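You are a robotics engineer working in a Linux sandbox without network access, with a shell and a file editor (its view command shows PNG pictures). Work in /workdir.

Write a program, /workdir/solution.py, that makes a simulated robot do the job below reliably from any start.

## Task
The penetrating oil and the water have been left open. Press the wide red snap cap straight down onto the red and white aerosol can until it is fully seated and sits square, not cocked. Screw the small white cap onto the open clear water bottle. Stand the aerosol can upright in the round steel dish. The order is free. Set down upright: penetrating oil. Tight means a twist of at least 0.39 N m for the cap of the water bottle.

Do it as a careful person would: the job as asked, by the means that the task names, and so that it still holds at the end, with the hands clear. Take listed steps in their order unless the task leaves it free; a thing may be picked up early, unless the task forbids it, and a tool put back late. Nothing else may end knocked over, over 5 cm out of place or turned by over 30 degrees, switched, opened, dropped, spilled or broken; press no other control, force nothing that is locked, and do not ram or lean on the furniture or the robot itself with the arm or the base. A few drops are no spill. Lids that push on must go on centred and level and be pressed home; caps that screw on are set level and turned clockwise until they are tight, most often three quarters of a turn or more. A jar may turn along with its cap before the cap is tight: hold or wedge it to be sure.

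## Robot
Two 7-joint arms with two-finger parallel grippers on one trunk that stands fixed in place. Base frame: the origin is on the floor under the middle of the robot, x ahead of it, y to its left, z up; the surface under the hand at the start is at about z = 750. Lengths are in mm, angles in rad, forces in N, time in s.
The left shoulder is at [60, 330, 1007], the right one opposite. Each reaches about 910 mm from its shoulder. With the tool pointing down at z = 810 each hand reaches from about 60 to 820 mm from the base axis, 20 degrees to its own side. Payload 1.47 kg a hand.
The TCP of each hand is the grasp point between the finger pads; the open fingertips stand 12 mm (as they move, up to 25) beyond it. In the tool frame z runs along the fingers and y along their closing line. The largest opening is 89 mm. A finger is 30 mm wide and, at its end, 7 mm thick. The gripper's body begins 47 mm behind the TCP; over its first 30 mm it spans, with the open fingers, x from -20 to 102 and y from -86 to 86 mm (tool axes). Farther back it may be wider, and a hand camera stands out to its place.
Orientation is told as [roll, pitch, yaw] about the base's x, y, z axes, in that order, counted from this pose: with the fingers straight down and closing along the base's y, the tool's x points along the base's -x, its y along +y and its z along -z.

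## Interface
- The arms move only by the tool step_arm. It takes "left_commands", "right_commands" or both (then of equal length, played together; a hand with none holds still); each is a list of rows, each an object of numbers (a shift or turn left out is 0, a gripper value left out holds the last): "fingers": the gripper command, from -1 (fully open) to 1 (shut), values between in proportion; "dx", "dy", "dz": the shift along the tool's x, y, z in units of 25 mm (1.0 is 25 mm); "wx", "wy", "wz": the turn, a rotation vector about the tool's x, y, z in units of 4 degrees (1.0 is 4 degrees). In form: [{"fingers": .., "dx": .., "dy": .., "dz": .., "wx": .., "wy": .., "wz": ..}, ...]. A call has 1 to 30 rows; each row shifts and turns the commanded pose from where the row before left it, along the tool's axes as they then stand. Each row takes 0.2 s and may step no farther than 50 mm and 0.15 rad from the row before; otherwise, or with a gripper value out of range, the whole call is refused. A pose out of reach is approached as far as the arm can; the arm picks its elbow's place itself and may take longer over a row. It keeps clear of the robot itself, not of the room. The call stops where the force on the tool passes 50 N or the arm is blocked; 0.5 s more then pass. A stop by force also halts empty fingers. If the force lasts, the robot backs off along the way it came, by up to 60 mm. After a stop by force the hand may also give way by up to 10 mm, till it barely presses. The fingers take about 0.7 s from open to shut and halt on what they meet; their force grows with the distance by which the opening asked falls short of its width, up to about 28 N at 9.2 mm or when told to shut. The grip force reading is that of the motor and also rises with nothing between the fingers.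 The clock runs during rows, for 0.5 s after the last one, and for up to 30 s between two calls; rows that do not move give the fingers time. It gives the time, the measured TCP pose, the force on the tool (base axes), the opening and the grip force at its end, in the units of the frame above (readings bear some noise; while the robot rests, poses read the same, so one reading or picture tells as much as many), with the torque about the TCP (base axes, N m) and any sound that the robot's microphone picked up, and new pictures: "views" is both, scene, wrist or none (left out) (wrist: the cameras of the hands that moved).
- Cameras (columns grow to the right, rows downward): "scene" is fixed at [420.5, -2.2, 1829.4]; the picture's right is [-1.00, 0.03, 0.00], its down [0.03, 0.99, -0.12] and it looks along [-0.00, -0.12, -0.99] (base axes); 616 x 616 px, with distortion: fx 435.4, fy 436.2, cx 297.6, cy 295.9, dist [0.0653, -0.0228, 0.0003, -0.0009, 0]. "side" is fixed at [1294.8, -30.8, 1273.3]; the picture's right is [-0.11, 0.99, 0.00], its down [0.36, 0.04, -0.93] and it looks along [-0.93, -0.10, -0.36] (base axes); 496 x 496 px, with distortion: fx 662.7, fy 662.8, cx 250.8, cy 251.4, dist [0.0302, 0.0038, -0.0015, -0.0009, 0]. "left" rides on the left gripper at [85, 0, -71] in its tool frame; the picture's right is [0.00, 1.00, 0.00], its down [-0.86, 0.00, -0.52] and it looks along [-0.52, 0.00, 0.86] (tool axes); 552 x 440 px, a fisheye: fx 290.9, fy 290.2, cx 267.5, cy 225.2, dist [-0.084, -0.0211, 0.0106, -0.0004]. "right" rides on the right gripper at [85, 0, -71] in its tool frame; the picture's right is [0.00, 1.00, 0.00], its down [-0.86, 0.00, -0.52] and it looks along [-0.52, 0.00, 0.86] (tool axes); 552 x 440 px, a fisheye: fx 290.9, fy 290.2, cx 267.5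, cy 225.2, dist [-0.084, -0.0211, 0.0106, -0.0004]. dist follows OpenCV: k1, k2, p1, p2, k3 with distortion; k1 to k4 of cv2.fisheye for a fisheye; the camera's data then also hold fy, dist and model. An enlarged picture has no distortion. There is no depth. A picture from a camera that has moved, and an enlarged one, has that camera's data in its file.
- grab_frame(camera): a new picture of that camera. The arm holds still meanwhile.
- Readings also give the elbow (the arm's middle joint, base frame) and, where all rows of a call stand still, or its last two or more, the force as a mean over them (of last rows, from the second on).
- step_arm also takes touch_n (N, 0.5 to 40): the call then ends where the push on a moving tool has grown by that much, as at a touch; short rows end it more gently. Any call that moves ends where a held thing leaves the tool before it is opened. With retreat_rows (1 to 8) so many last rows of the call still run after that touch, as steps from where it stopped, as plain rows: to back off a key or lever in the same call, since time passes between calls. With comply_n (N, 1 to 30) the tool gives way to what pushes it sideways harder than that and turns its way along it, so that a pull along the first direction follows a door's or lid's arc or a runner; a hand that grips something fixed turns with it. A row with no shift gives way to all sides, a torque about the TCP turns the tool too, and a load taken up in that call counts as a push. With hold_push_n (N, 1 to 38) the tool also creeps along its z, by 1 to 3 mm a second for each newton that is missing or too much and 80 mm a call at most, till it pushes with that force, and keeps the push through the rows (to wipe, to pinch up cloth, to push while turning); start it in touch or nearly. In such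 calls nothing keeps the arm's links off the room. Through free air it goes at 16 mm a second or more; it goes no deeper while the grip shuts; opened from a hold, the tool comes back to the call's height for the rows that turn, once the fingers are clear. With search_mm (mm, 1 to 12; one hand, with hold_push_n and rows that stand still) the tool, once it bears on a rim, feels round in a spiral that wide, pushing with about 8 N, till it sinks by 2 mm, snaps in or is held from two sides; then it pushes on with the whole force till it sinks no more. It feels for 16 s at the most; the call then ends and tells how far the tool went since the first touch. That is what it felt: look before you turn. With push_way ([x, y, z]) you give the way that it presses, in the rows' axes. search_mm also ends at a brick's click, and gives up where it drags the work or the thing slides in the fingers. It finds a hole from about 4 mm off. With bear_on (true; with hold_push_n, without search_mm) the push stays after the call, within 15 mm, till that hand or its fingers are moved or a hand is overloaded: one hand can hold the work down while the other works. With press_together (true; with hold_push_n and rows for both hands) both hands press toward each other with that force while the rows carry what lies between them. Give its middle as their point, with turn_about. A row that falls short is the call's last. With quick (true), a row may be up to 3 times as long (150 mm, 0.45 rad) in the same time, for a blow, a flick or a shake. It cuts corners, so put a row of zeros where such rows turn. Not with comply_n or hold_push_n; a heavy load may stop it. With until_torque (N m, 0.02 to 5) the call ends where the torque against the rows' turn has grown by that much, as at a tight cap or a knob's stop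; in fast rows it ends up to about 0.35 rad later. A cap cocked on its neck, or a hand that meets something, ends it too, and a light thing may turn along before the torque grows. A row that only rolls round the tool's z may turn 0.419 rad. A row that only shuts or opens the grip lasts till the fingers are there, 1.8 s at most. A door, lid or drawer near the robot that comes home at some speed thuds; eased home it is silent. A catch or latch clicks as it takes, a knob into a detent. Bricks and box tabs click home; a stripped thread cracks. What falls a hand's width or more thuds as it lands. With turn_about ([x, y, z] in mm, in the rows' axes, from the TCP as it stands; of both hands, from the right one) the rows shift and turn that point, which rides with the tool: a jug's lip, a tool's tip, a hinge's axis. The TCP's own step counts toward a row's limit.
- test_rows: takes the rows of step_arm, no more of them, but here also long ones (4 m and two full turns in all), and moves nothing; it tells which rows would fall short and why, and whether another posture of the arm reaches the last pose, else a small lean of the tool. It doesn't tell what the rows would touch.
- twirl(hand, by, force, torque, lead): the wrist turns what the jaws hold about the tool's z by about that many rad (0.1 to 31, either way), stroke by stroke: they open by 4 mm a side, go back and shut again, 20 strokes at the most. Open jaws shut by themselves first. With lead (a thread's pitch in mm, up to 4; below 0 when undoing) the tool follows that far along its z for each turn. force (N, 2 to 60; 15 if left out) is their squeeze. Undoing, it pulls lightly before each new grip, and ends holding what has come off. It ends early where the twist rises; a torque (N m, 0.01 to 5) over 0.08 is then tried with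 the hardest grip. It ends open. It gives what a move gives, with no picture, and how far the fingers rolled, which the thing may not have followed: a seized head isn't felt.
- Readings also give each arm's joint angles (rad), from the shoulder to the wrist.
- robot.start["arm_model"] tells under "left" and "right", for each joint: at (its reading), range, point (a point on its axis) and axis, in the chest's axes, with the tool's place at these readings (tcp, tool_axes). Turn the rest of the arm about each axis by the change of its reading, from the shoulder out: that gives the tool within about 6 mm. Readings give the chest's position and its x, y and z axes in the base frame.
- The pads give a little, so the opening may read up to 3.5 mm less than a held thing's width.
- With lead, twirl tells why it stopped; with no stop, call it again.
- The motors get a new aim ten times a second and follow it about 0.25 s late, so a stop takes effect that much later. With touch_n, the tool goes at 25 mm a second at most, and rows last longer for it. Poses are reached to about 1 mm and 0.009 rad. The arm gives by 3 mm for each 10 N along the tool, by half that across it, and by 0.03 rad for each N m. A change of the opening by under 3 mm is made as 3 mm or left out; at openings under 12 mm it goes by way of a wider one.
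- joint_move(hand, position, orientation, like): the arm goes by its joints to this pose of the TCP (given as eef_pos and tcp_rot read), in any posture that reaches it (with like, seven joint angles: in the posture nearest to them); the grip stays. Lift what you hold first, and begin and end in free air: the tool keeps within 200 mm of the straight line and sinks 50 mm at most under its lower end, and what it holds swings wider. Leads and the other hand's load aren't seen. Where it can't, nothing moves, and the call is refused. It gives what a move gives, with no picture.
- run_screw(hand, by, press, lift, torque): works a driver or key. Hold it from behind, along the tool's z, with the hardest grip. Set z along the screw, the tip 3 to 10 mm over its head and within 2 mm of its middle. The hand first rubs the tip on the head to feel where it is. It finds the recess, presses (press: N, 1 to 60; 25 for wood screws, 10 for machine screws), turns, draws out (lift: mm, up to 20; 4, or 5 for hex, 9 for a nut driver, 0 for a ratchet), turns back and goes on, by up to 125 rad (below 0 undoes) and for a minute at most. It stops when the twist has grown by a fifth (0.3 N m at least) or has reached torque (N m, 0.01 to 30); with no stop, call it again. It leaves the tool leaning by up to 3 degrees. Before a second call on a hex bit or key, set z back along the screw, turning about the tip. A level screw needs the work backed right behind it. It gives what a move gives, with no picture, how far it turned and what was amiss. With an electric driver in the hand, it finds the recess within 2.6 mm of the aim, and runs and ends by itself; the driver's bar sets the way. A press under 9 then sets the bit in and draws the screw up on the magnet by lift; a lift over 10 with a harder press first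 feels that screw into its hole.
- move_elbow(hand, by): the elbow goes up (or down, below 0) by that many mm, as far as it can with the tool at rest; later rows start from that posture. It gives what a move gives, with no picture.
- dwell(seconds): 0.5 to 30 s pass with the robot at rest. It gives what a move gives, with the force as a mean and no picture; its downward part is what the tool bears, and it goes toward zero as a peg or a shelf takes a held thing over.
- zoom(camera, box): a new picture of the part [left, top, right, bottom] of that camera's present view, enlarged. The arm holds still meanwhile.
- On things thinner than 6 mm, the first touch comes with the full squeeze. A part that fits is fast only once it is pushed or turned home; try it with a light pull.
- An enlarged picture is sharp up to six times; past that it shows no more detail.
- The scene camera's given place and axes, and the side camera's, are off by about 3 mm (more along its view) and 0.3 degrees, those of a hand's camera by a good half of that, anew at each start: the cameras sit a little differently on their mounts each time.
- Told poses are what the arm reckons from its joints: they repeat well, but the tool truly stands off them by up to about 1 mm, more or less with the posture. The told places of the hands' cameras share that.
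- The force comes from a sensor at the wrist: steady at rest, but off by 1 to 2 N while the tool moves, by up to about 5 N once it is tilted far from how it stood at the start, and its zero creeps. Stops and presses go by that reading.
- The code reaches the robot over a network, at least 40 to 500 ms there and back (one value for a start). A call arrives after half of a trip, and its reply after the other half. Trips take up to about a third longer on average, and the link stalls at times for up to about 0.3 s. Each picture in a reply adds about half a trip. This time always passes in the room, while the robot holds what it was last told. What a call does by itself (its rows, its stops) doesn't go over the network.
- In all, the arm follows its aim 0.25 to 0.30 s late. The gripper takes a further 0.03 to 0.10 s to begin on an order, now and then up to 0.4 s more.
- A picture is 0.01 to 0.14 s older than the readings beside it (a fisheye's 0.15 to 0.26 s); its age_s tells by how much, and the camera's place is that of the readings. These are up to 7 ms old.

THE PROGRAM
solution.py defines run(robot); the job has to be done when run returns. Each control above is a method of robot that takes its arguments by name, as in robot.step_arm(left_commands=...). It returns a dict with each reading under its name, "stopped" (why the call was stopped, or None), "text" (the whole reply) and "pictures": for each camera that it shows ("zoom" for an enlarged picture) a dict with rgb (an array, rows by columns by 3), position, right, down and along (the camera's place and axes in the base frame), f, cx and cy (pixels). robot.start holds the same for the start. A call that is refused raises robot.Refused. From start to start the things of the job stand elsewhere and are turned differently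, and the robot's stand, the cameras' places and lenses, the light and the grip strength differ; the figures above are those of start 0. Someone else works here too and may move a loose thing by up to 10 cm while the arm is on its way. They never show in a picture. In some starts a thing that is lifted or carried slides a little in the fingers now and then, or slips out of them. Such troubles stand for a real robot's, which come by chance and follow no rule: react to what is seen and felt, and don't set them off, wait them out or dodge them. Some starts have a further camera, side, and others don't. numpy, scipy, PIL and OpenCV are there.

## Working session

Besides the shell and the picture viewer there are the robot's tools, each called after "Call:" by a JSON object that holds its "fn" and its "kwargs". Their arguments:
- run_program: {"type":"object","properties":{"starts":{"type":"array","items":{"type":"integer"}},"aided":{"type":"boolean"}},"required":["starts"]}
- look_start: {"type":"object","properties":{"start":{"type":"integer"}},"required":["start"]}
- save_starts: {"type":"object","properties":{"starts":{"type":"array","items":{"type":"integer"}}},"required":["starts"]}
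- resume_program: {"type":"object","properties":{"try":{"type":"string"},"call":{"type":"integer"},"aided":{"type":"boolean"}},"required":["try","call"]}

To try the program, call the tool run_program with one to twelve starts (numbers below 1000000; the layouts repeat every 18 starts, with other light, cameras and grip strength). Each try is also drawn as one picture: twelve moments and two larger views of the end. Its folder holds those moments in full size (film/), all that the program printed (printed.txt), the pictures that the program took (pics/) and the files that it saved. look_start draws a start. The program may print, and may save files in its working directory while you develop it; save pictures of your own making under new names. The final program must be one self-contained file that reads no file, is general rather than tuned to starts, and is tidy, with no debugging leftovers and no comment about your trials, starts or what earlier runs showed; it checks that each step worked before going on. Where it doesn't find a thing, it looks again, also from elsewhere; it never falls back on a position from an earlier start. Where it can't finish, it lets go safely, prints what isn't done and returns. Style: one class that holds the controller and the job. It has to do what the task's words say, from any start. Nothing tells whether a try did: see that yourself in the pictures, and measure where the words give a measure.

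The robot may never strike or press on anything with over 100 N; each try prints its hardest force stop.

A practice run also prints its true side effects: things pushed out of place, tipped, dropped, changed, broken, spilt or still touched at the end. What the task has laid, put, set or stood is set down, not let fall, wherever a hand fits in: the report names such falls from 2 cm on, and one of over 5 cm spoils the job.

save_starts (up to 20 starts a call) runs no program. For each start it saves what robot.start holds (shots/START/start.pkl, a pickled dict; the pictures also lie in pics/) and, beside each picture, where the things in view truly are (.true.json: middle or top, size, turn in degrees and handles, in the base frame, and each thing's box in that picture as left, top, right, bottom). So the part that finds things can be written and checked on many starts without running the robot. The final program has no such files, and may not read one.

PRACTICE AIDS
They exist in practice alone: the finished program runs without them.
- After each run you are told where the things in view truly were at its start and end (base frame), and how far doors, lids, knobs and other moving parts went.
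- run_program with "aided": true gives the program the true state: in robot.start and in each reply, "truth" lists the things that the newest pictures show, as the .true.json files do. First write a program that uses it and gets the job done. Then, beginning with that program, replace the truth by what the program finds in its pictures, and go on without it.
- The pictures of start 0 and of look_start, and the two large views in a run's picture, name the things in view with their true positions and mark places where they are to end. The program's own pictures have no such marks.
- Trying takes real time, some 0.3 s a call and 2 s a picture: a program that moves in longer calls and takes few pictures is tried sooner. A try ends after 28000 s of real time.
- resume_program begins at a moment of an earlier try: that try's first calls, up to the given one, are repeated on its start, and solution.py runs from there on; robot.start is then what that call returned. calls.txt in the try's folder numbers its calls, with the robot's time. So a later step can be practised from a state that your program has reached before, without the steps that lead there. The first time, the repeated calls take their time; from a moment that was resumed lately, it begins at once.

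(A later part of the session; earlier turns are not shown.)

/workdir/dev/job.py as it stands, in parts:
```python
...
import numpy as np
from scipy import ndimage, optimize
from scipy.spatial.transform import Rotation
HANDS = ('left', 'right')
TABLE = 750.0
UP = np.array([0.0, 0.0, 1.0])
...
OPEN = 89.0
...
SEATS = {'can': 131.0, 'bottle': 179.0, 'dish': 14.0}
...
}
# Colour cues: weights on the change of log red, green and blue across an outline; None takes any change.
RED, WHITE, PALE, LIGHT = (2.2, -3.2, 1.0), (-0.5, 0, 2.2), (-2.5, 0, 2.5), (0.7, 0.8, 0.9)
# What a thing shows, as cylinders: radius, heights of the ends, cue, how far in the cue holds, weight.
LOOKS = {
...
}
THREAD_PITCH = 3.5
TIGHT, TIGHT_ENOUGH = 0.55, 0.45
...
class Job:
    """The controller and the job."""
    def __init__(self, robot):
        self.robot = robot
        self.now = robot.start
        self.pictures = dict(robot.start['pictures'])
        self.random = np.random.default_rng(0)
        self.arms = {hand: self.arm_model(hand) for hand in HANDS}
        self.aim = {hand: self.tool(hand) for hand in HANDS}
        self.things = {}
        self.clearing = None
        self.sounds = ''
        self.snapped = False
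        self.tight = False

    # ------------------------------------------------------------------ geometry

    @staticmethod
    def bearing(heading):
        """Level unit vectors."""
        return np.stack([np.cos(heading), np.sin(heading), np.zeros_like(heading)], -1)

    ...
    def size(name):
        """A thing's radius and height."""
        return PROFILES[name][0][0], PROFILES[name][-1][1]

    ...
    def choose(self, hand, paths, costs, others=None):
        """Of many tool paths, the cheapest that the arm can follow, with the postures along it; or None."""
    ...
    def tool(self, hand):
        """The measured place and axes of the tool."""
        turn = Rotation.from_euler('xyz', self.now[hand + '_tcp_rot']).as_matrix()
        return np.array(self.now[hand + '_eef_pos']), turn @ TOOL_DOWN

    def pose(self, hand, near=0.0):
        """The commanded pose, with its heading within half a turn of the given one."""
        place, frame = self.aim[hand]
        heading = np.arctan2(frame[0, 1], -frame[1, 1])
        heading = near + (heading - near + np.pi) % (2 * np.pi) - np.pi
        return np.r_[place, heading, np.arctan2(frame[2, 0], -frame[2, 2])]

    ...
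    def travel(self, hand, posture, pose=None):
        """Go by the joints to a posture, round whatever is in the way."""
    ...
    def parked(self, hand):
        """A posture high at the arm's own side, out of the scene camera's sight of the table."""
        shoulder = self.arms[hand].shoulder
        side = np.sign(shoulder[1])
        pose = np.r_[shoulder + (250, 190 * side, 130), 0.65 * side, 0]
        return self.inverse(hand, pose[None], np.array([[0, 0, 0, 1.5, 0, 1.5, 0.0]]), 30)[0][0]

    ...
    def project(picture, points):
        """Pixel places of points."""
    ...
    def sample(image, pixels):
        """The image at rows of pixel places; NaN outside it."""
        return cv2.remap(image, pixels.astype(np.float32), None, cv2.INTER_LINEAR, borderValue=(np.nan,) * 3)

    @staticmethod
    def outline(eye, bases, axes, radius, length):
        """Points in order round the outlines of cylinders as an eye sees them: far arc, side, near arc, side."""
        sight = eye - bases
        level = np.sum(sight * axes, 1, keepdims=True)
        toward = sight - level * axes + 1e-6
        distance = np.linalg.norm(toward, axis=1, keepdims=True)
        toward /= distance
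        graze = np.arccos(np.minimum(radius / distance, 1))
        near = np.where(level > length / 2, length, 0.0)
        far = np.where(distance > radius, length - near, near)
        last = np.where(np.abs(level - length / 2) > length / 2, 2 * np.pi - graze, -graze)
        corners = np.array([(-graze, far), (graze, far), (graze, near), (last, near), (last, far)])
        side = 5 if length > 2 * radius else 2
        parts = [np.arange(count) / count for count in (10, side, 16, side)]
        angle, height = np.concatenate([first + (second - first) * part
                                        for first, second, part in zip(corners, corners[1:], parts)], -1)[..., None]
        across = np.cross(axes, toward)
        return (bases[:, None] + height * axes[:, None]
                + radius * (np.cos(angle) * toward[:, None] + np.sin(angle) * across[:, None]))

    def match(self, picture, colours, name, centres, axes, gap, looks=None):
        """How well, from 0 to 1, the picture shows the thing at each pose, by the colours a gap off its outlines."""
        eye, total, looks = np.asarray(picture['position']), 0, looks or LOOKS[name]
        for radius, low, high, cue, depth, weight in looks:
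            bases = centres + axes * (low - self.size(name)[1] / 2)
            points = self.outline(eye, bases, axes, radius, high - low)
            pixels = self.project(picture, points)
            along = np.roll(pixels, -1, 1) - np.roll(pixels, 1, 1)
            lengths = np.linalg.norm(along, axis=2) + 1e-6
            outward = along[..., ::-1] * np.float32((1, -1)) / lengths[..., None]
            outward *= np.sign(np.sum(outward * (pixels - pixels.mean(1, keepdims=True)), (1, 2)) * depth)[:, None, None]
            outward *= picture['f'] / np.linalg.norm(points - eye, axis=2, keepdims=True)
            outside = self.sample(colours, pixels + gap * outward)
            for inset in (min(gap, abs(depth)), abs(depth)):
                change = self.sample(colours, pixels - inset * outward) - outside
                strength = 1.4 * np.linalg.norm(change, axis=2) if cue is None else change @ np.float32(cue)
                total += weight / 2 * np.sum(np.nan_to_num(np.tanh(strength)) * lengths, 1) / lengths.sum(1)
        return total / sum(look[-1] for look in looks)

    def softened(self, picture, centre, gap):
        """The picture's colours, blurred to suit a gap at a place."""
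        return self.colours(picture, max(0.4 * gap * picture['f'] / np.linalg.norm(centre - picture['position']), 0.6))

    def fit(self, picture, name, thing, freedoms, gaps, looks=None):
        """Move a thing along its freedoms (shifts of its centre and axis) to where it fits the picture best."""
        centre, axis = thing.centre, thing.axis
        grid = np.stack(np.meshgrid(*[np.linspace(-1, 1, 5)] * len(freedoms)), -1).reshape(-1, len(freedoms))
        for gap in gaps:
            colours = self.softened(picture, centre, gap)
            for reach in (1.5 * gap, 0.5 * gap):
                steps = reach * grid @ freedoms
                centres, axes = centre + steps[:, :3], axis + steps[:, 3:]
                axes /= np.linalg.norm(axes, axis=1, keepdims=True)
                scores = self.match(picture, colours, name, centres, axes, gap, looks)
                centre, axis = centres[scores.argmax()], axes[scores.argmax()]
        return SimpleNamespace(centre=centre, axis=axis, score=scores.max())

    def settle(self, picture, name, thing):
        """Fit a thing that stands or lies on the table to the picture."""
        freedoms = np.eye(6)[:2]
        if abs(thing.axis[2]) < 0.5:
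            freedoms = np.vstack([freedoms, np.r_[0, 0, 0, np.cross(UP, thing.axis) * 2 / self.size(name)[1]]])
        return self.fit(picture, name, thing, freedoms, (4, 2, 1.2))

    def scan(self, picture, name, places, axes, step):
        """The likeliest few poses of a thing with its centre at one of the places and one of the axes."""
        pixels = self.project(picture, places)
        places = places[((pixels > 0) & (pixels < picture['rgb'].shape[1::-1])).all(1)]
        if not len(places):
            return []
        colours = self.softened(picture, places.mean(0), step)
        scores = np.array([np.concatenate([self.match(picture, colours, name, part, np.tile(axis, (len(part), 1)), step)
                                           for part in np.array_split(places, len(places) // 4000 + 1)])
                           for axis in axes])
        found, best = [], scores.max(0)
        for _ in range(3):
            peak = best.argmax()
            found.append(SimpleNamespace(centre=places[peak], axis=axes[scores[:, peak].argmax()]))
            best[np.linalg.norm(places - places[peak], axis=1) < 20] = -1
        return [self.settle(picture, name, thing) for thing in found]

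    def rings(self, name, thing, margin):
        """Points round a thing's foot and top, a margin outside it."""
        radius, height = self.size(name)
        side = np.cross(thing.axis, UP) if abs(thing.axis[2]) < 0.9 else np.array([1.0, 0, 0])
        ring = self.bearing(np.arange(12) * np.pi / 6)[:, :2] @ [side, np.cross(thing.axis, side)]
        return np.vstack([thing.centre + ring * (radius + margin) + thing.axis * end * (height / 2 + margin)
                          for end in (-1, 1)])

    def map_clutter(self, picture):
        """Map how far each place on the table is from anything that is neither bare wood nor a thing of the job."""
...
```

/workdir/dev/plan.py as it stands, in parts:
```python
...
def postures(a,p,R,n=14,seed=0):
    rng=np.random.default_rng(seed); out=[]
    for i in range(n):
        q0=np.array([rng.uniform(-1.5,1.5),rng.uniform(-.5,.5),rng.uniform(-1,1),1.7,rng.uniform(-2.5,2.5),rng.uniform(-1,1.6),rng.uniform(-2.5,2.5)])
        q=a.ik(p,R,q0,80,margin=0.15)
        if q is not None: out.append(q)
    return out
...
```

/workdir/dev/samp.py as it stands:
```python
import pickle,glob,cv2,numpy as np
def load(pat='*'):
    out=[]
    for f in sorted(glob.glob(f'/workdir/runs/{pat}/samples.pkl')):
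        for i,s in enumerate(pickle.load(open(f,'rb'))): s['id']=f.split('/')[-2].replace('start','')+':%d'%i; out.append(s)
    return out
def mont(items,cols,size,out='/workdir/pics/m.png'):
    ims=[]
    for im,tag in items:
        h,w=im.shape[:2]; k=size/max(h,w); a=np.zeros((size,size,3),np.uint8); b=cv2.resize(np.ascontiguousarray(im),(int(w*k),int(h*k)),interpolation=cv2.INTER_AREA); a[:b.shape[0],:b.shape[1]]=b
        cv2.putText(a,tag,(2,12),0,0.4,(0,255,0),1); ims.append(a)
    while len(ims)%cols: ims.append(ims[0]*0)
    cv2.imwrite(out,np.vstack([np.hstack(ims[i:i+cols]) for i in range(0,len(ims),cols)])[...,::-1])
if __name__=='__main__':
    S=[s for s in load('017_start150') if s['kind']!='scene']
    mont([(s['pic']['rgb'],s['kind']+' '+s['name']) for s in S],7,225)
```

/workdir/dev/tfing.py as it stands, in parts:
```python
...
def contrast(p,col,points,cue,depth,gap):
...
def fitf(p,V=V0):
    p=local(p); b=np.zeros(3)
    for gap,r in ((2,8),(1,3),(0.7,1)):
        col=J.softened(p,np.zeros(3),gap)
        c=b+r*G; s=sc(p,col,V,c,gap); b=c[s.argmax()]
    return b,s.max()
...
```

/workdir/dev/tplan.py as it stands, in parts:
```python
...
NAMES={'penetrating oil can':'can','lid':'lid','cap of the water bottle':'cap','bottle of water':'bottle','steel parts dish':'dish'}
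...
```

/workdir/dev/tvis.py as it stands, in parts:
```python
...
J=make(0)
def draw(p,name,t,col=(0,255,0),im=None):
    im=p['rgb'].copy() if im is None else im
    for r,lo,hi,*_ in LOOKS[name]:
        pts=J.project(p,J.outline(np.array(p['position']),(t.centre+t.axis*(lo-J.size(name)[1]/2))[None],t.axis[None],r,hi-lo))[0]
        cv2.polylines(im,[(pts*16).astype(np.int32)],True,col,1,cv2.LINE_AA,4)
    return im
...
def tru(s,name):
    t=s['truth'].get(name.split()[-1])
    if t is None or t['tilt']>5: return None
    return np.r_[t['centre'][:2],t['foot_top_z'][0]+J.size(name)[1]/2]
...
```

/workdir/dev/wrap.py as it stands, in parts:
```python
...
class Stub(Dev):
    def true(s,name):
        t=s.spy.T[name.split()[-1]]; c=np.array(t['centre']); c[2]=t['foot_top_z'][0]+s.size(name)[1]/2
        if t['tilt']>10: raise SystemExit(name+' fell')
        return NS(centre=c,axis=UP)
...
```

View /workdir/pics/m.png

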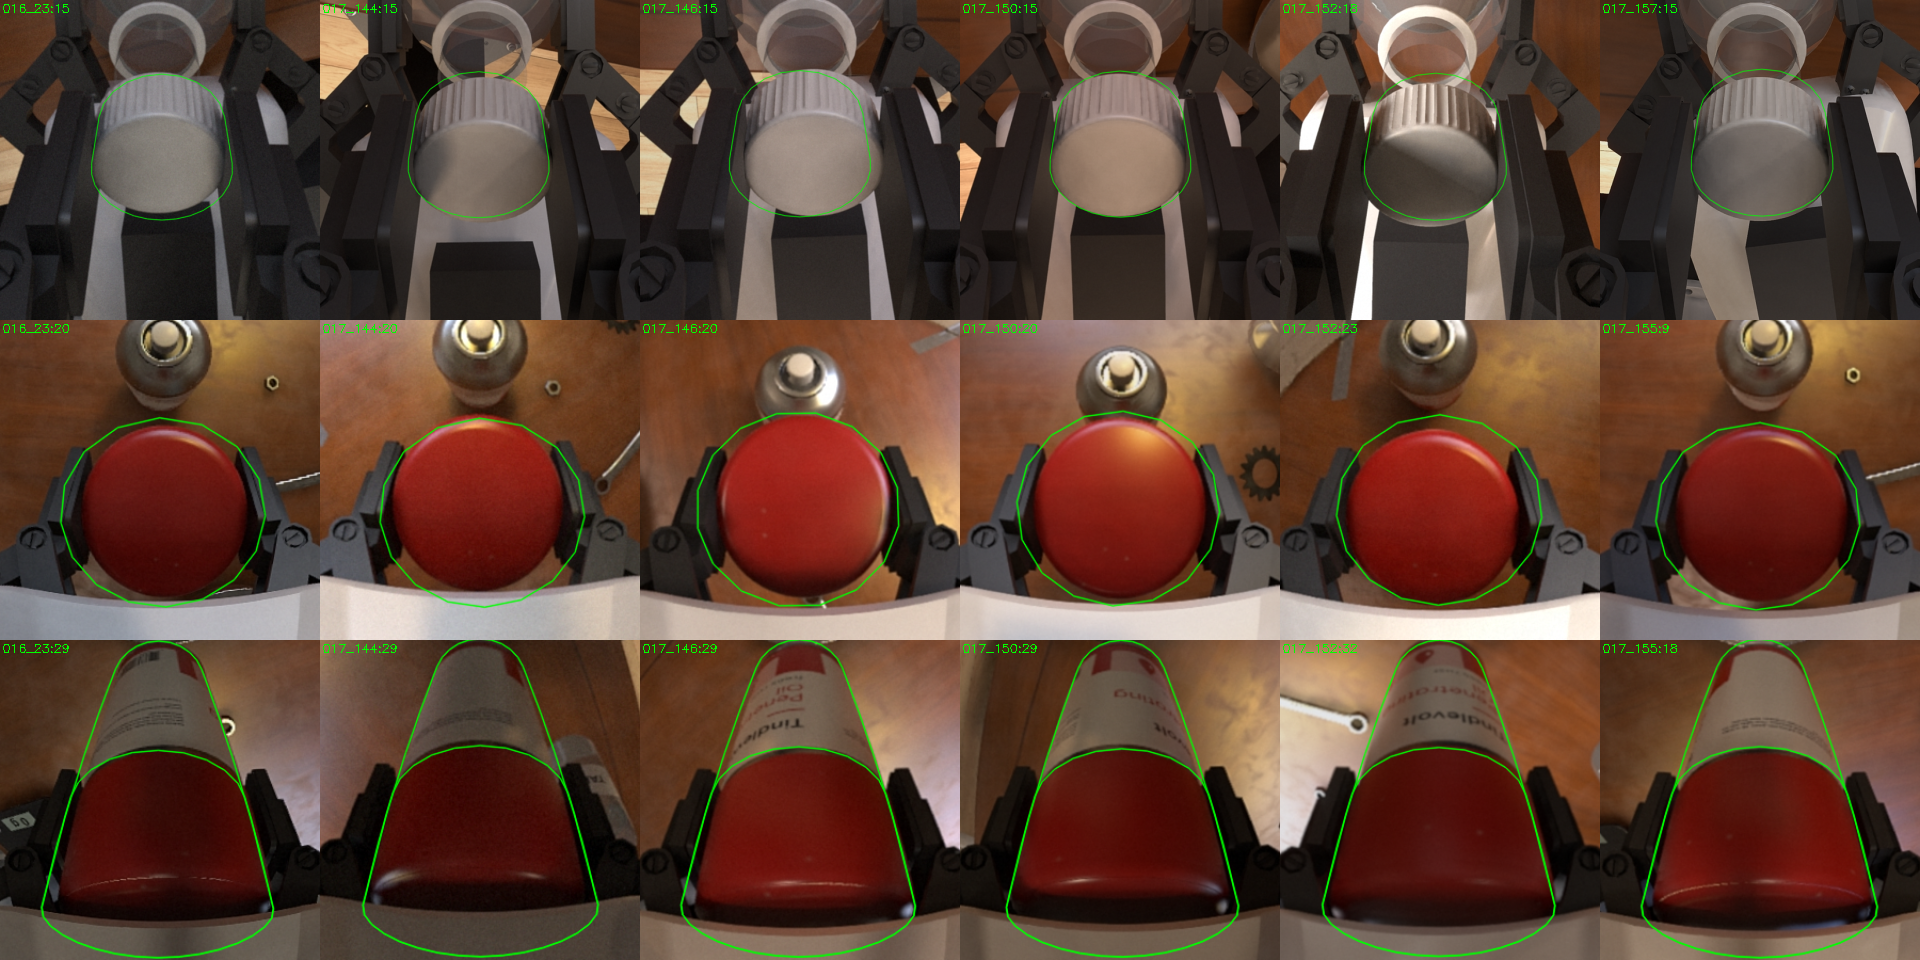

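```bash
cd /workdir/dev; cp job.py job_v1.py; python3 - <<'E'
s=open('job.py').read()
a=s.index("# What a thing shows"); b=s.index("THREAD_PITCH")
s=s[:a]+'''# What a thing shows, as cones: heights of the ends, radii there, cue, how far in the cue holds, weight.
LOOKS = {
    'can': ((0, 127, 32.5, 32.5, None, 3, 3), (153, 161, 8, 8, LIGHT, 5, 2), (149, 149, 16.5, 16.5, None, 1.5, 1)),
    'lid': ((0, 45.5, 33, 31, RED, 20, 1),),
    'capped can': ((130.5, 176, 33, 31, RED, 20, 3), (0, 131, 32.5, 32.5, None, 3, 1)),
    'bottle': ((172, 173, 16, 16, WHITE, 1.5, 2), (173, 173, 13, 13, WHITE, -1.5, 2), (0, 135, 31, 31, PALE, 6, 1)),
    'cap': ((0, 16, 16, 16, WHITE, 11, 1),),
    'capped bottle': ((173, 192, 16, 16, WHITE, 11, 3), (0, 135, 31, 31, PALE, 6, 1)),
    'dish': ((42, 42, 75, 75, PALE, 25, 1), (42, 42, 75, 75, LIGHT, 1.5, 1)),
}
'''+s[b:]
s=s.replace('''    def outline(eye, bases, axes, radius, length):
        """Points in order round the outlines of cylinders as an eye sees them: far arc, side, near arc, side."""
        sight = eye - bases
''','''    def outline(eye, bases, axes, length, radii):
        """Points in order round the outlines of steep cones as an eye sees them: far arc, side, near arc, side."""
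        sight, radius = eye - bases, np.mean(radii)
''')
s=s.replace('''        across = np.cross(axes, toward)
        return (bases[:, None] + height * axes[:, None]
                + radius * (np.cos(angle) * toward[:, None] + np.sin(angle) * across[:, None]))
''','''        spokes = np.cos(angle) * toward[:, None] + np.sin(angle) * np.cross(axes, toward)[:, None]
        return bases[:, None] + height * axes[:, None] + np.interp(height, (0, length), radii) * spokes
''')
a=s.index("    def match(self"); b=s.index("    def softened")
s=s[:a]+'''    def contrast(self, picture, colours, points, cue, depth, gap):
        """How well, up to 1, the colours change across each outline as the cue says, from a gap outside it."""
        pixels = self.project(picture, points)
        along = np.gradient(pixels, axis=1)
        lengths = np.linalg.norm(along, axis=2) + 1e-6
        outward = along[..., ::-1] * np.float32((1, -1)) / lengths[..., None]
        outward *= np.sign(np.sum(outward * (pixels - pixels.mean(1, keepdims=True)), (1, 2)) * depth)[:, None, None]
        outward *= picture['f'] / np.linalg.norm(points - picture['position'], axis=2, keepdims=True)
        outside, total = self.sample(colours, pixels + gap * outward), 0
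        for inset in (min(gap, abs(depth)), abs(depth)):
            change = self.sample(colours, pixels - inset * outward) - outside
            strength = 1.4 * np.linalg.norm(change, axis=2) if cue is None else change @ np.float32(cue)
            total += np.sum(np.nan_to_num(np.tanh(strength)) * lengths, 1) / lengths.sum(1) / 2
        return total

    def match(self, picture, colours, name, centres, axes, gap, looks=None):
        """How well, up to 1, the picture shows the thing at each pose."""
        total, looks = 0, looks or LOOKS[name]
        for low, high, *radii, cue, depth, weight in looks:
            bases = centres + axes * (low - self.size(name)[1] / 2)
            points = self.outline(np.asarray(picture['position']), bases, axes, high - low, radii)
            total += weight * self.contrast(picture, colours, points, cue, depth, gap)
        return total / sum(look[-1] for look in looks)

'''+s[b:]
open('job.py','w').write(s)
t=open('tvis.py').read()
t=t.replace("def draw(p,name,t,col=(0,255,0),im=None):","def draw(p,name,t,col=(0,255,0),im=None,looks=None):").replace("for r,lo,hi,*_ in LOOKS[name]:","for lo,hi,r0,r1,*_ in looks or LOOKS[name]:").replace("t.axis[None],r,hi-lo)","t.axis[None],hi-lo,(r0,r1))")
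open('tvis.py','w').write(t)
E
cat > tmodel.py <<'E'
from tfing import *
from scipy import optimize
V=np.array([[-15.7, 45.2, -22.3], [-15.7, 45.3, 11.7], [12.3, 45.0, 11.0], [14.3, 47.2, 11.2], [14.3, 52.3, 10.8], [14.3, 53.8, -25.3]])
def corrected():
    S=load(); last=None
    for i,s in enumerate(S):
        if 'tool' not in s: continue
        # open-finger picture of the same hand: the bottle look for the cap, else the nearest earlier one
        if s['kind']=='hand' and s['name'] in('bottle','lid','capped can'):
            b,q=fitf(s['pic'],V)
            if q>0.42 or last is None or s['name']=='lid': last=b
        if last is None or (s['name']=='cap' and not any(t['name']=='bottle' and t['kind']=='hand' for t in S[max(i-10,0):i])): s['b']=None; continue
        s['b']=last; s['pic']=dict(s['pic'],position=np.array(s['pic']['position'])-s['tool'][1]@last)
    return [s for s in S if s.get('b') is not None or 'tool' not in s]
def tune(S,name,mk,x0,free=np.eye(6)[:2],gap=1.0,steps=(1,.5,.25)):
    th=[J.settle(s['pic'],name,NS(centre=tru(s,name),axis=UP)) for s in S]; x=np.array(x0,float)
    cols=[J.softened(s['pic'],t.centre,gap) for s,t in zip(S,th)]
    G=np.stack(np.meshgrid(*[np.linspace(-1,1,5)]*2,0),-1).reshape(-1,3)*.8
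    def f(x): return np.mean([J.match(s['pic'],c,name,t.centre+G,np.tile(UP,(len(G),1)),gap,mk(*x)).max() for s,t,c in zip(S,th,cols)])
    best=f(x); b0=best
    for st in steps:
      for rep in range(2):
        for k in range(len(x)):
            for d in (st,-st):
                while True:
                    y=x.copy(); y[k]+=d; v=f(y)
                    if v<=best: break
                    best,x=v,y
      th=[J.fit(s['pic'],name,t,free,(gap,),mk(*x)) for s,t in zip(S,th)]; best=f(x)
    print(name,len(S),'%.3f -> %.3f'%(b0,best),x); return x
if __name__=='__main__':
    S=corrected(); pickle.dump(S,open('/tmp/S.pkl','wb'))
    sel=lambda n,k:[s for s in S if s['name']==n and s['kind'] in k and tru(s,n) is not None]
    tune(sel('lid',('hand','scenezoom')),'lid',lambda h,a,b:((0,h,a,b,RED,20,1),),(45.5,33,31))
    tune(sel('capped can',('hand',))[::2],'capped can',lambda l,h,a,b:((l,h,a,b,RED,20,1),),(130.5,176,33,31))
    tune(sel('cap',('hand','scenezoom')),'cap',lambda h,a,b:((0,h,a,b,WHITE,11,1),),(16,16,16))
    tune(sel('bottle',('handzoom',)),'bottle',lambda l,h,a,b,c,t:((l,h,a,a,WHITE,1.5,2),(h,h,b,b,WHITE,-1.5,2),(0,t,c,c,PALE,6,1)),(172,173,16,13,31,135),gap=.6)
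    tune(sel('can',('hand','scenezoom')),'can',lambda t,r,l,h,a,k,b:((0,t,r,r,None,3,3),(l,h,a,a,LIGHT,5,2),(k,k,b,b,None,1.5,1)),(127,32.5,153,161,8,149,16.5))
    tune(sel('dish',('hand','scenezoom')),'dish',lambda h,r:((h,h,r,r,PALE,25,1),(h,h,r,r,LIGHT,1.5,1)),(42,75))
E
time python3 tmodel.py
```

```text
lid 27 0.849 -> 0.868 [47.   32.25 31.25]
capped can 20 0.776 -> 0.824 [137.25 177.    31.    31.  ]
cap 23 0.953 -> 0.953 [16. 16. 16.]
bottle 21 0.603 -> 0.686 [172.75 172.    16.    12.25  31.   136.25]
can 17 0.582 -> 0.687 [121.    32.5  159.5  157.     8.   148.5   15.75]
dish 17 0.642 -> 0.661 [42.75 75.25]
real	0m16.803s
user	0m15.576s
sys	0m1.233s
```

```bash
cd /workdir/dev; cat > theld.py <<'E'
from tvis import *
S=pickle.load(open('/tmp/S.pkl','rb'))
HELD={'cap':((0,15.5,15.7,15.7,None,1,1),(15.5,15.5,15.3,15.3,None,1,1)),'lid':((0,46,31.5,30,RED,20,1),),'capped can':((132,176,33,31,RED,10,1),(0,121,32.5,32.5,None,3,1))}
it=[]
for n,k in (('cap','heldzoom'),('lid','held'),('capped can','held')):
  for s in [s for s in S if s['name']==n and s['kind']==k][:7]:
    x,R=s['tool']; c,a=s['guess']; t=NS(centre=x+R@c,axis=R@a); h=J.size(n)[1]
    free=np.array([np.r_[R[:,0],0,0,0],np.r_[R[:,2],0,0,0],np.r_[0,0,0,np.cross(R[:,1],t.axis)/40]])
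    t.centre=t.centre-R[:,1]*c[1]
    f=J.fit(s['pic'],n,t,free,(3,1.5,.7,.4) if n=='cap' else (4,2,1.2),HELD[n])
    im=draw(s['pic'],n,f,looks=HELD[n]); fc=(f.centre-x)@R; fa=f.axis@R; tr=(tru(s,n)-x)@R
    print(s['id'],n,'fit',fc,'true',tr,'guess',c,'dtilt %.1f'%np.degrees(np.arctan2(fa[0],-fa[2])-np.arctan2(a[0],-a[2])),'%.2f'%f.score)
    if n!='cap': im=im[140:440,118:418]
    it.append((im,s['id']))
mont(it,7,280)
E
python3 theld.py
```

```text
016_23:15 cap fit [ 1.35  0.   21.55] true [ 0.17 -0.83 22.  ] guess [ 0.   0.  21.5] dtilt 0.0 0.62
017_144:15 cap fit [ 6.42 -0.   12.03] true [-0.39 -0.59 22.2 ] guess [ 0.   0.  21.5] dtilt 9.4 0.35
017_146:15 cap fit [ 0.73 -0.   20.53] true [-0.16  0.24 21.8 ] guess [ 0.   0.  21.5] dtilt 0.2 0.63
017_150:15 cap fit [ 1.1 -0.  20.1] true [ 1.24  0.43 21.19] guess [ 0.   0.  21.5] dtilt -2.2 0.61
017_152:18 cap fit [ 0.98  0.   18.85] true [-0.82 -1.   22.5 ] guess [ 0.   0.  21.5] dtilt -1.9 0.48
017_157:15 cap fit [-1.72 -0.   22.4 ] true [-0.14 -0.68 23.6 ] guess [ 0.   0.  21.5] dtilt 0.1 0.60
017_159:15 cap fit [ 3.97 -0.   17.02] true [ 0.72  0.06 20.7 ] guess [ 0.   0.  21.5] dtilt -2.3 0.52
016_23:20 lid fit [-9.43 -0.    8.96] true [-4.6   0.63  7.71] guess [-4.73  0.    6.76] dtilt 12.2 0.92
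017_144:20 lid fit [-3.33  0.    8.66] true [-4.11  0.59  7.44] guess [-4.73  0.    6.76] dtilt -8.1 0.87
017_146:20 lid fit [-5.99 -0.    9.95] true [-7.4   0.71  8.7 ] guess [-7.09 -0.    5.95] dtilt -7.0 0.87
017_150:20 lid fit [-7.89 -0.    8.25] true [-7.11 -0.11  7.32] guess [-7.09  0.    5.95] dtilt -4.3 0.87
017_152:23 lid fit [-10.83  -0.     8.86] true [-6.73  3.91  7.78] guess [-4.73 -0.    6.76] dtilt 7.1 0.91
017_155:9 lid fit [-7.33  0.   11.26] true [-4.03  0.79  8.1 ] guess [-4.73 -0.    6.76] dtilt 9.1 0.89
017_157:20 lid fit [-3.62  0.   11.25] true [-2.94 -0.69  8.98] guess [-2.82  0.    7.75] dtilt 5.5 0.83
016_23:29 capped can fit [-0.2  0.  55.6] true [-0.27  0.25 47.  ] guess [ 0.  0. 48.] dtilt -1.4 0.54
017_144:29 capped can fit [-0.9 -0.  50.2] true [-0.3  -0.49 48.2 ] guess [ 0.  0. 48.] dtilt 0.1 0.55
017_146:29 capped can fit [-2.  -0.  52.4] true [-0.84  0.36 48.8 ] guess [ 0.  0. 48.] dtilt -0.3 0.57
017_150:29 capped can fit [-0.2 -0.  54.4] true [-1.76  0.36 49.2 ] guess [ 0.  0. 48.] dtilt 2.0 0.48
017_152:32 capped can fit [ 0.8 -0.  51.6] true [ 1.34 -0.53 47.9 ] guess [ 0.  0. 48.] dtilt -0.7 0.53
017_155:18 capped can fit [-3.4  0.  53.1] true [ 0.33 -0.6  48.1 ] guess [ 0.  0. 48.] dtilt 1.7 0.55
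017_157:29 capped can fit [-0.5  0.  50.2] true [-0.53 -0.05 48.  ] guess [ 0.  0. 48.] dtilt 1.0 0.50
```

View /workdir/pics/m.png

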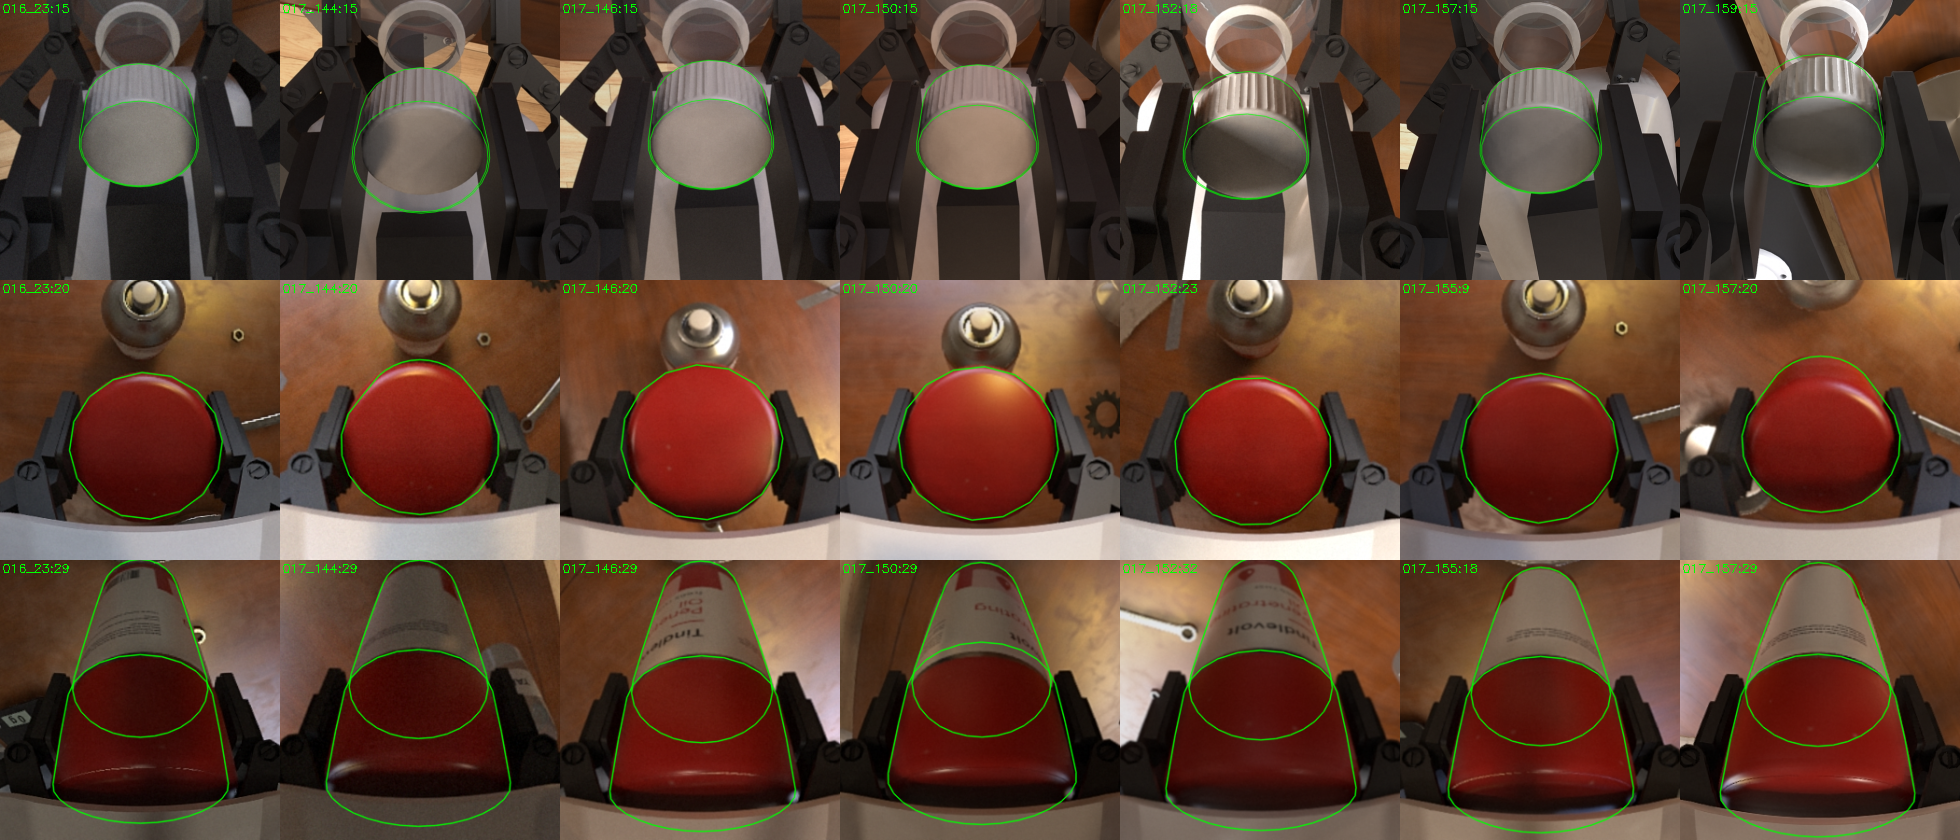

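```bash
cd /workdir/dev; python3 - <<'E'
s=open('job.py').read()
s=s.replace("from scipy import ndimage, optimize","from scipy import ndimage")
a=s.index("# Colour cues"); b=s.index("THREAD_PITCH")
s=s[:a]+'''# Quarter turns about the closing line: first tilt in degrees, lift, the thing's centre in tool axes.
TUMBLES = {'cap': (-33, 22, (5.5, 0, 23)), 'lid': (-33, 28, (0, 0, 8)),
           'can': (-25, 90, (0, 0, 8)), 'capped can': (-25, 90, (0, 0, 8))}
# Colour cues: weights on the change of log red, green and blue across an outline; None takes any change.
RED, WHITE, PALE, LIGHT = (2.2, -3.2, 1.0), (-0.5, 0, 2.2), (-2.5, 0, 2.5), (0.7, 0.8, 0.9)
DARK = (-0.7, -0.3, 0)
# What a thing shows, as cones: heights of the ends, radii there, cue, how far in the cue holds, weight.
LOOKS = {
    'can': ((0, 121, 32.5, 32.5, None, 3, 3), (156, 160, 8, 8, LIGHT, 5, 2), (149, 149, 16, 16, None, 1.5, 1)),
    'lid': ((0, 46, 32.5, 31, RED, 20, 1),),
    'capped can': ((133, 177, 32, 31, RED, 20, 3), (0, 125, 32.5, 32.5, None, 3, 1)),
    'bottle': ((172, 173, 16, 16, WHITE, 1.5, 2), (173, 173, 12.5, 12.5, WHITE, -1.5, 2), (0, 136, 31, 31, PALE, 6, 1)),
    'cap': ((0, 16, 16, 16, WHITE, 11, 1),),
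    'capped bottle': ((173, 192, 16, 16, WHITE, 11, 3), (0, 136, 31, 31, PALE, 6, 1)),
    'dish': ((42, 42, 75, 75, PALE, 25, 1), (42, 42, 75, 75, LIGHT, 1.5, 1)),
}
HELD_LOOKS = {
    'cap': ((0, 15.5, 15.7, 15.7, None, 1, 1), (15.5, 15.5, 15.3, 15.3, None, 1, 1)),
    'lid': ((0, 46, 31.5, 29.5, RED, 20, 1),),
    'capped can': ((132, 176, 32, 30, RED, 10, 1), (0, 121, 32.5, 32.5, None, 3, 1)),
}
# The least match at which a thing counts as seen.
SEEN = {'can': 0.5, 'lid': 0.65, 'capped can': 0.55, 'bottle': 0.5, 'cap': 0.75, 'capped bottle': 0.6, 'dish': 0.38}
# The corners of an open finger's outline as the hand camera sees it, in tool axes.
FINGER = np.array([(-15.7, 45.2, -22), (-15.7, 45.3, 11.7), (12.3, 45, 11), (14.3, 47.2, 11.2), (14.3, 52.3, 10.8),
                   (14.3, 53.8, -25)])
'''+s[b:]
s=s.replace('''        self.pictures = dict(robot.start['pictures'])
''','''        self.pictures = {}
        self.mounts = {hand: SimpleNamespace(centre=np.zeros(3), score=0.35) for hand in HANDS}
        self.scene_error = np.zeros(3)
''')
s=s.replace('''        self.tight = False

    # ---''','''        self.tight = False
        for hand in HANDS:
            self.calibrate(hand, robot.start['pictures'][hand])

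    # ---''',1)
a=s.index("    def softened"); b=s.index("    def rings")
s=s[:a]+'''    def softened(self, picture, centre, gap):
        """The picture's colours, blurred to suit a gap at a place."""
        return self.colours(picture, max(0.4 * gap * picture['f'] / np.linalg.norm(centre - picture['position']), 0.6))

    def fit(self, picture, judge, thing, freedoms, stages, stiffness=0.0):
        """Move a thing along its freedoms (changes of centre and axis), in stages of (gap, reach), to its best score."""
        best = np.zeros(len(freedoms))
        for gap, reach in stages:
            colours = self.softened(picture, thing.centre, gap)
            for span, count in ((reach, 2 * int(np.ceil(reach / gap)) + 1), (0.6 * gap, 5)):
                grid = np.meshgrid(*[np.linspace(-span, span, count)] * len(freedoms))
                moves = best + np.stack(grid, -1).reshape(-1, len(freedoms))
                centres, axes = np.split(np.r_[thing.centre, thing.axis] + moves @ freedoms, 2, 1)
                axes = axes / np.linalg.norm(axes, axis=1, keepdims=True)
                scores = judge(colours, centres, axes, gap)
                peak = np.argmax(scores - stiffness * np.linalg.norm(moves, axis=1))
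                best = moves[peak]
        return SimpleNamespace(centre=centres[peak], axis=axes[peak], score=scores[peak])

    def judge(self, picture, name, looks):
        """A function that scores poses of a thing by its looks in the picture."""
        def match(colours, centres, axes, gap):
            total = 0
            for low, high, *radii, cue, depth, weight in looks:
                bases = centres + axes * (low - self.size(name)[1] / 2)
                points = self.outline(picture['position'], bases, axes, high - low, radii)
                total += weight * self.contrast(picture, colours, points, cue, depth, gap)
            return total / sum(look[-1] for look in looks)
        return match

    def calibrate(self, hand, picture):
        """Find from the outlines of the open fingers how far the hand camera sits off its told place."""
        place, frame = self.tool(hand)
        finger = np.vstack([np.linspace(first, last, int(np.linalg.norm(last - first) / 4) + 2, endpoint=False)
                            for first, last in zip(FINGER, FINGER[1:])])

        def match(colours, centres, _, gap):
            return np.mean([self.contrast(picture, colours, centres[:, None] + finger * (1, side, 1) @ frame.T,
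                                          DARK, gap, gap) for side in (-1, 1)], 0)

        found = self.fit(picture, match, SimpleNamespace(centre=place, axis=UP), np.eye(6)[:3], ((2, 8), (0.7, 2)))
        if found.score > self.mounts[hand].score:
            self.mounts[hand] = SimpleNamespace(centre=(found.centre - place) @ frame, score=found.score)

    def corrected(self, camera, picture):
        error = self.tool(camera)[1] @ self.mounts[camera].centre if camera in HANDS else self.scene_error
        return dict(picture, position=picture['position'] - error)

    def look(self, camera):
        """A new picture, with the camera where it truly is."""
        picture = self.robot.grab_frame(camera=camera)['pictures'][camera]
        if camera in HANDS and self.now[camera + '_width'] > OPEN - 1:
            self.calibrate(camera, picture)
        self.pictures[camera] = self.corrected(camera, picture)
        return self.pictures[camera]

    def zoom(self, camera, point, reach):
        """The part of the camera's last view that lies within a reach of a point, enlarged."""
        picture = self.pictures[camera]
        corner = np.array(picture['rgb'].shape[1::-1]) - 1
        half = min(reach * picture['f'] / np.linalg.norm(point - picture['position']), corner.min() / 2)
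        middle = np.clip(self.project(picture, point), half, corner - half)
        box = np.r_[middle - half, middle + half].round().tolist()
        return self.corrected(camera, self.robot.zoom(camera=camera, box=box)['pictures']['zoom'])

    def settle(self, picture, name, thing, reach=6):
        """Fit a thing that stands or lies on the table to the picture."""
        freedoms = np.eye(6)[:2]
        if abs(thing.axis[2]) < 0.7:
            freedoms = np.vstack([freedoms, np.r_[0, 0, 0, np.cross(UP, thing.axis) * 2 / self.size(name)[1]]])
        return self.fit(picture, self.judge(picture, name, LOOKS[name]), thing, freedoms, ((3, reach), (1.2, 2.4)))

    def scan(self, picture, name, feet, axes, gap):
        """The likeliest few poses of a thing that rests on one of the places with one of the axes."""
        radius, height = self.size(name)
        places = feet + UP * (height / 2 if abs(axes[0][2]) > 0.7 else radius)
        pixels = self.project(picture, places)
        places = places[((pixels > 0) & (pixels < picture['rgb'].shape[1::-1])).all(1)]
        if not len(places):
            return []
        match, colours = self.judge(picture, name, LOOKS[name]), self.softened(picture, places.mean(0), gap)
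        parts = np.array_split(places, len(places) // 4000 + 1)
        scores = np.array([np.concatenate([match(colours, part, np.tile(axis, (len(part), 1)), gap) for part in parts])
                           for axis in axes])
        found, best = [], scores.max(0)
        for _ in range(5):
            peak = best.argmax()
            found.append(self.settle(picture, name, SimpleNamespace(centre=places[peak],
                                                                    axis=axes[scores[:, peak].argmax()])))
            best[np.linalg.norm(places - places[peak], axis=1) < 25] = -1
        return sorted(found, key=lambda thing: -thing.score)

    def ground(self, spacing):
        """Places on the table or on the dish's floor where a thing may rest."""
        feet = np.stack(np.mgrid[230:1020:spacing, -520:520:spacing, TABLE:TABLE + 1], -1).reshape(-1, 3)
        if 'dish' in self.things:
            feet[np.hypot(*(feet - self.things['dish'].centre)[:, :2].T) < 60, 2] += SEATS['dish']
        return feet

    def find(self, camera, name, lying=False):
        """The best match for a thing anywhere in the camera's last view, checked in an enlarged picture."""
        radius, height = self.size(name)
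        gap = radius / 4 if lying else 4.0
        axes = self.bearing(np.arange(20) * np.pi / 10) if lying else [UP]
        best = SimpleNamespace(score=0.0)
        for guess in self.scan(self.pictures[camera], name, self.ground(gap), axes, gap)[:3]:
            if guess.score > max(0.5 * SEEN[name], best.score - 0.25):
                found = self.settle(self.zoom(camera, guess.centre, radius + height / 2 + 25), name, guess)
                best = max(best, found, key=lambda thing: thing.score)
        best.name = name
        return best

    def spot(self, camera, *names):
        """Note the one of these things that the camera's last view shows best; tell whether it shows any."""
        found = [self.find(camera, name) for name in names]
        if max(thing.score - SEEN[thing.name] for thing in found) < 0.12:
            found += [self.find(camera, name, lying=True) for name in names if name in TUMBLES]
        best = max(found, key=lambda thing: thing.score - SEEN[thing.name])
        if best.score > SEEN[best.name]:
            self.things[best.name] = best
        return best.score > SEEN[best.name]

    def spot_all(self, camera):
        """Note what the camera shows of the things not found yet; tell whether all are found now."""
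        self.look(camera)
        complete = 'dish' in self.things or self.spot(camera, 'dish')
        for top, base in (('cap', 'bottle'), ('lid', 'can')):
            whole = 'capped ' + base
            if top not in self.things and whole not in self.things:
                complete &= self.spot(camera, top) if base in self.things else self.spot(camera, top, whole)
            if base not in self.things and whole not in self.things:
                complete &= self.spot(camera, base)
        return complete

    def survey(self):
        """Find the things from the scene camera, and what that does not show from the hands."""
        self.things = {}
        complete = self.spot_all('scene')
        if self.things:
            self.map_clutter(self.pictures['scene'])
        for hand in HANDS:
            if not complete:
                shoulder = self.arms[hand].shoulder
                pose = np.r_[470, 0.3 * shoulder[1], TABLE + 370, -np.sign(shoulder[1]) * 2.6, 0]
                plan = self.choose(hand, np.tile(pose, (8, 1, 1)), np.zeros(8))
                if plan:
                    self.travel(hand, plan.postures[0], pose)
                    complete = self.spot_all(hand)
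                    self.travel(hand, self.parked(hand))

    def inspect(self, hand, name):
        """Where the hand camera sees a thing that should be near its last known place."""
        known, picture = self.things[name], self.look(hand)
        around = np.stack(np.mgrid[-60:61:4, -60:61:4, 0:1], -1).reshape(-1, 3)
        radius, height = self.size(name)
        rest = known.centre - UP * (height / 2 if abs(known.axis[2]) > 0.7 else radius)
        found = self.scan(picture, name, rest + around, [known.axis], 4.0)
        if not found or found[0].score < SEEN[name] - 0.08:
            raise RuntimeError(f'the {name} is not where it was')
        return found[0]

    def inspect_held(self, hand, name, guess):
        """Where a held thing is, which may have slid and turned between the pads."""
        frame, small = self.tool(hand)[1], name == 'cap'
        picture = self.zoom(hand, guess.centre, 42) if small else self.pictures[hand]
        freedoms = np.array([np.r_[frame[:, 0], 0, 0, 0], np.r_[frame[:, 2], 0, 0, 0],
                             np.r_[0, 0, 0, np.cross(frame[:, 1], guess.axis) / 50]])
        stages = ((1.2, 13), (0.5, 1)) if small else ((3, 18), (1.2, 2.4))
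        return self.fit(picture, self.judge(picture, name, HELD_LOOKS[name]), guess, freedoms, stages, 0.006)

'''+s[b:]
a=s.index("    def match(self"); b=s.index("    def softened")
s=s[:a]+s[b:]
open('job.py','w').write(s)
E
cat > tscan.py <<'E'
from tplan import *
import glob
res={}
for i in list(range(18))+list(range(108,144)):
    s=pickle.load(open(f'/workdir/shots/{i}/start.pkl','rb')); J=Job(NS(start=s)); p=s['pictures']['scene']; p['position']=np.array(p['position'])
    t=json.load(open(f'/workdir/shots/{i}/pics/000_scene.true.json'))['things']; T={NAMES[x['name']]:np.array(x['centre']) for x in t if x['name'] in NAMES}
    for n in LOOKS:
        f=J.scan(p,n,J.ground(4.),[UP],4.)
        hit=[k for k,x in enumerate(f) if n in T and np.hypot(*(x.centre-T[n])[:2])<25]
        res.setdefault(n,[]).append((i,n in T,hit[0] if hit else -1,f[hit[0]].score if hit else 0,max(x.score for k,x in enumerate(f) if k not in hit),np.hypot(*(f[hit[0]].centre-T[n])[:2]) if hit else 0))
for n,v in res.items():
    a=np.array(v); ok=a[:,2]>=0
    print(n,'listed',int(a[:,1].sum()),'rank',np.bincount(a[ok,2].astype(int)),'score',np.percentile(a[ok,3],[0,10,50]) if ok.any() else '','false',np.percentile(a[:,4],[50,90,100]),'err',np.percentile(a[ok,5],[50,100]) if ok.any() else '','missed',a[(a[:,1]>0)&~ok,0],'low rank',a[a[:,2]>0,0])
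E
time python3 tscan.py
```

```text
Traceback (most recent call last):
  File "/workdir/dev/tscan.py", line 10, in <module>
    res.setdefault(n,[]).append((i,n in T,hit[0] if hit else -1,f[hit[0]].score if hit else 0,max(x.score for k,x in enumerate(f) if k not in hit),np.hypot(*(f[hit[0]].centre-T[n])[:2]) if hit else 0))
                                                                                              ~~~^^^^^^^^^^^^^^^^^^^^^^^^^^^^^^^^^^^^^^^^^^^^^^^^^
ValueError: max() iterable argument is empty

real	0m33.267s
user	0m32.886s
sys	0m2.090s
```

```bash
cd /workdir/dev; sed -i 's/max(x.score for k,x in enumerate(f) if k not in hit)/max([0]+[x.score for k,x in enumerate(f) if k not in hit])/' tscan.py; time python3 tscan.py
```

```text
can listed 54 rank [54] score [0.43 0.51 0.57] false [0.4  0.47 0.51] err [ 4.22 19.12] missed [] low rank []
lid listed 34 rank [34] score [0.5  0.58 0.64] false [0.27 0.7  0.73] err [ 5.25 20.27] missed [] low rank []
capped can listed 0 rank [] score  false [0.49 0.54 0.56] err  missed [] low rank []
bottle listed 54 rank [54] score [0.37 0.51 0.68] false [0.34 0.47 0.55] err [ 4.08 14.2 ] missed [] low rank []
cap listed 42 rank [40  0  0  0  1] score [0.41 0.79 0.92] false [0.53 0.95 0.96] err [ 4.31 17.24] missed [10.] low rank [111.]
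capped bottle listed 0 rank [] score  false [0.53 0.6  0.66] err  missed [] low rank []
dish listed 54 rank [54] score [0.36 0.44 0.59] false [0.23 0.29 0.34] err [ 4.27 16.45] missed [] low rank []
real	4m27.713s
user	4m27.223s
sys	0m17.384s
```

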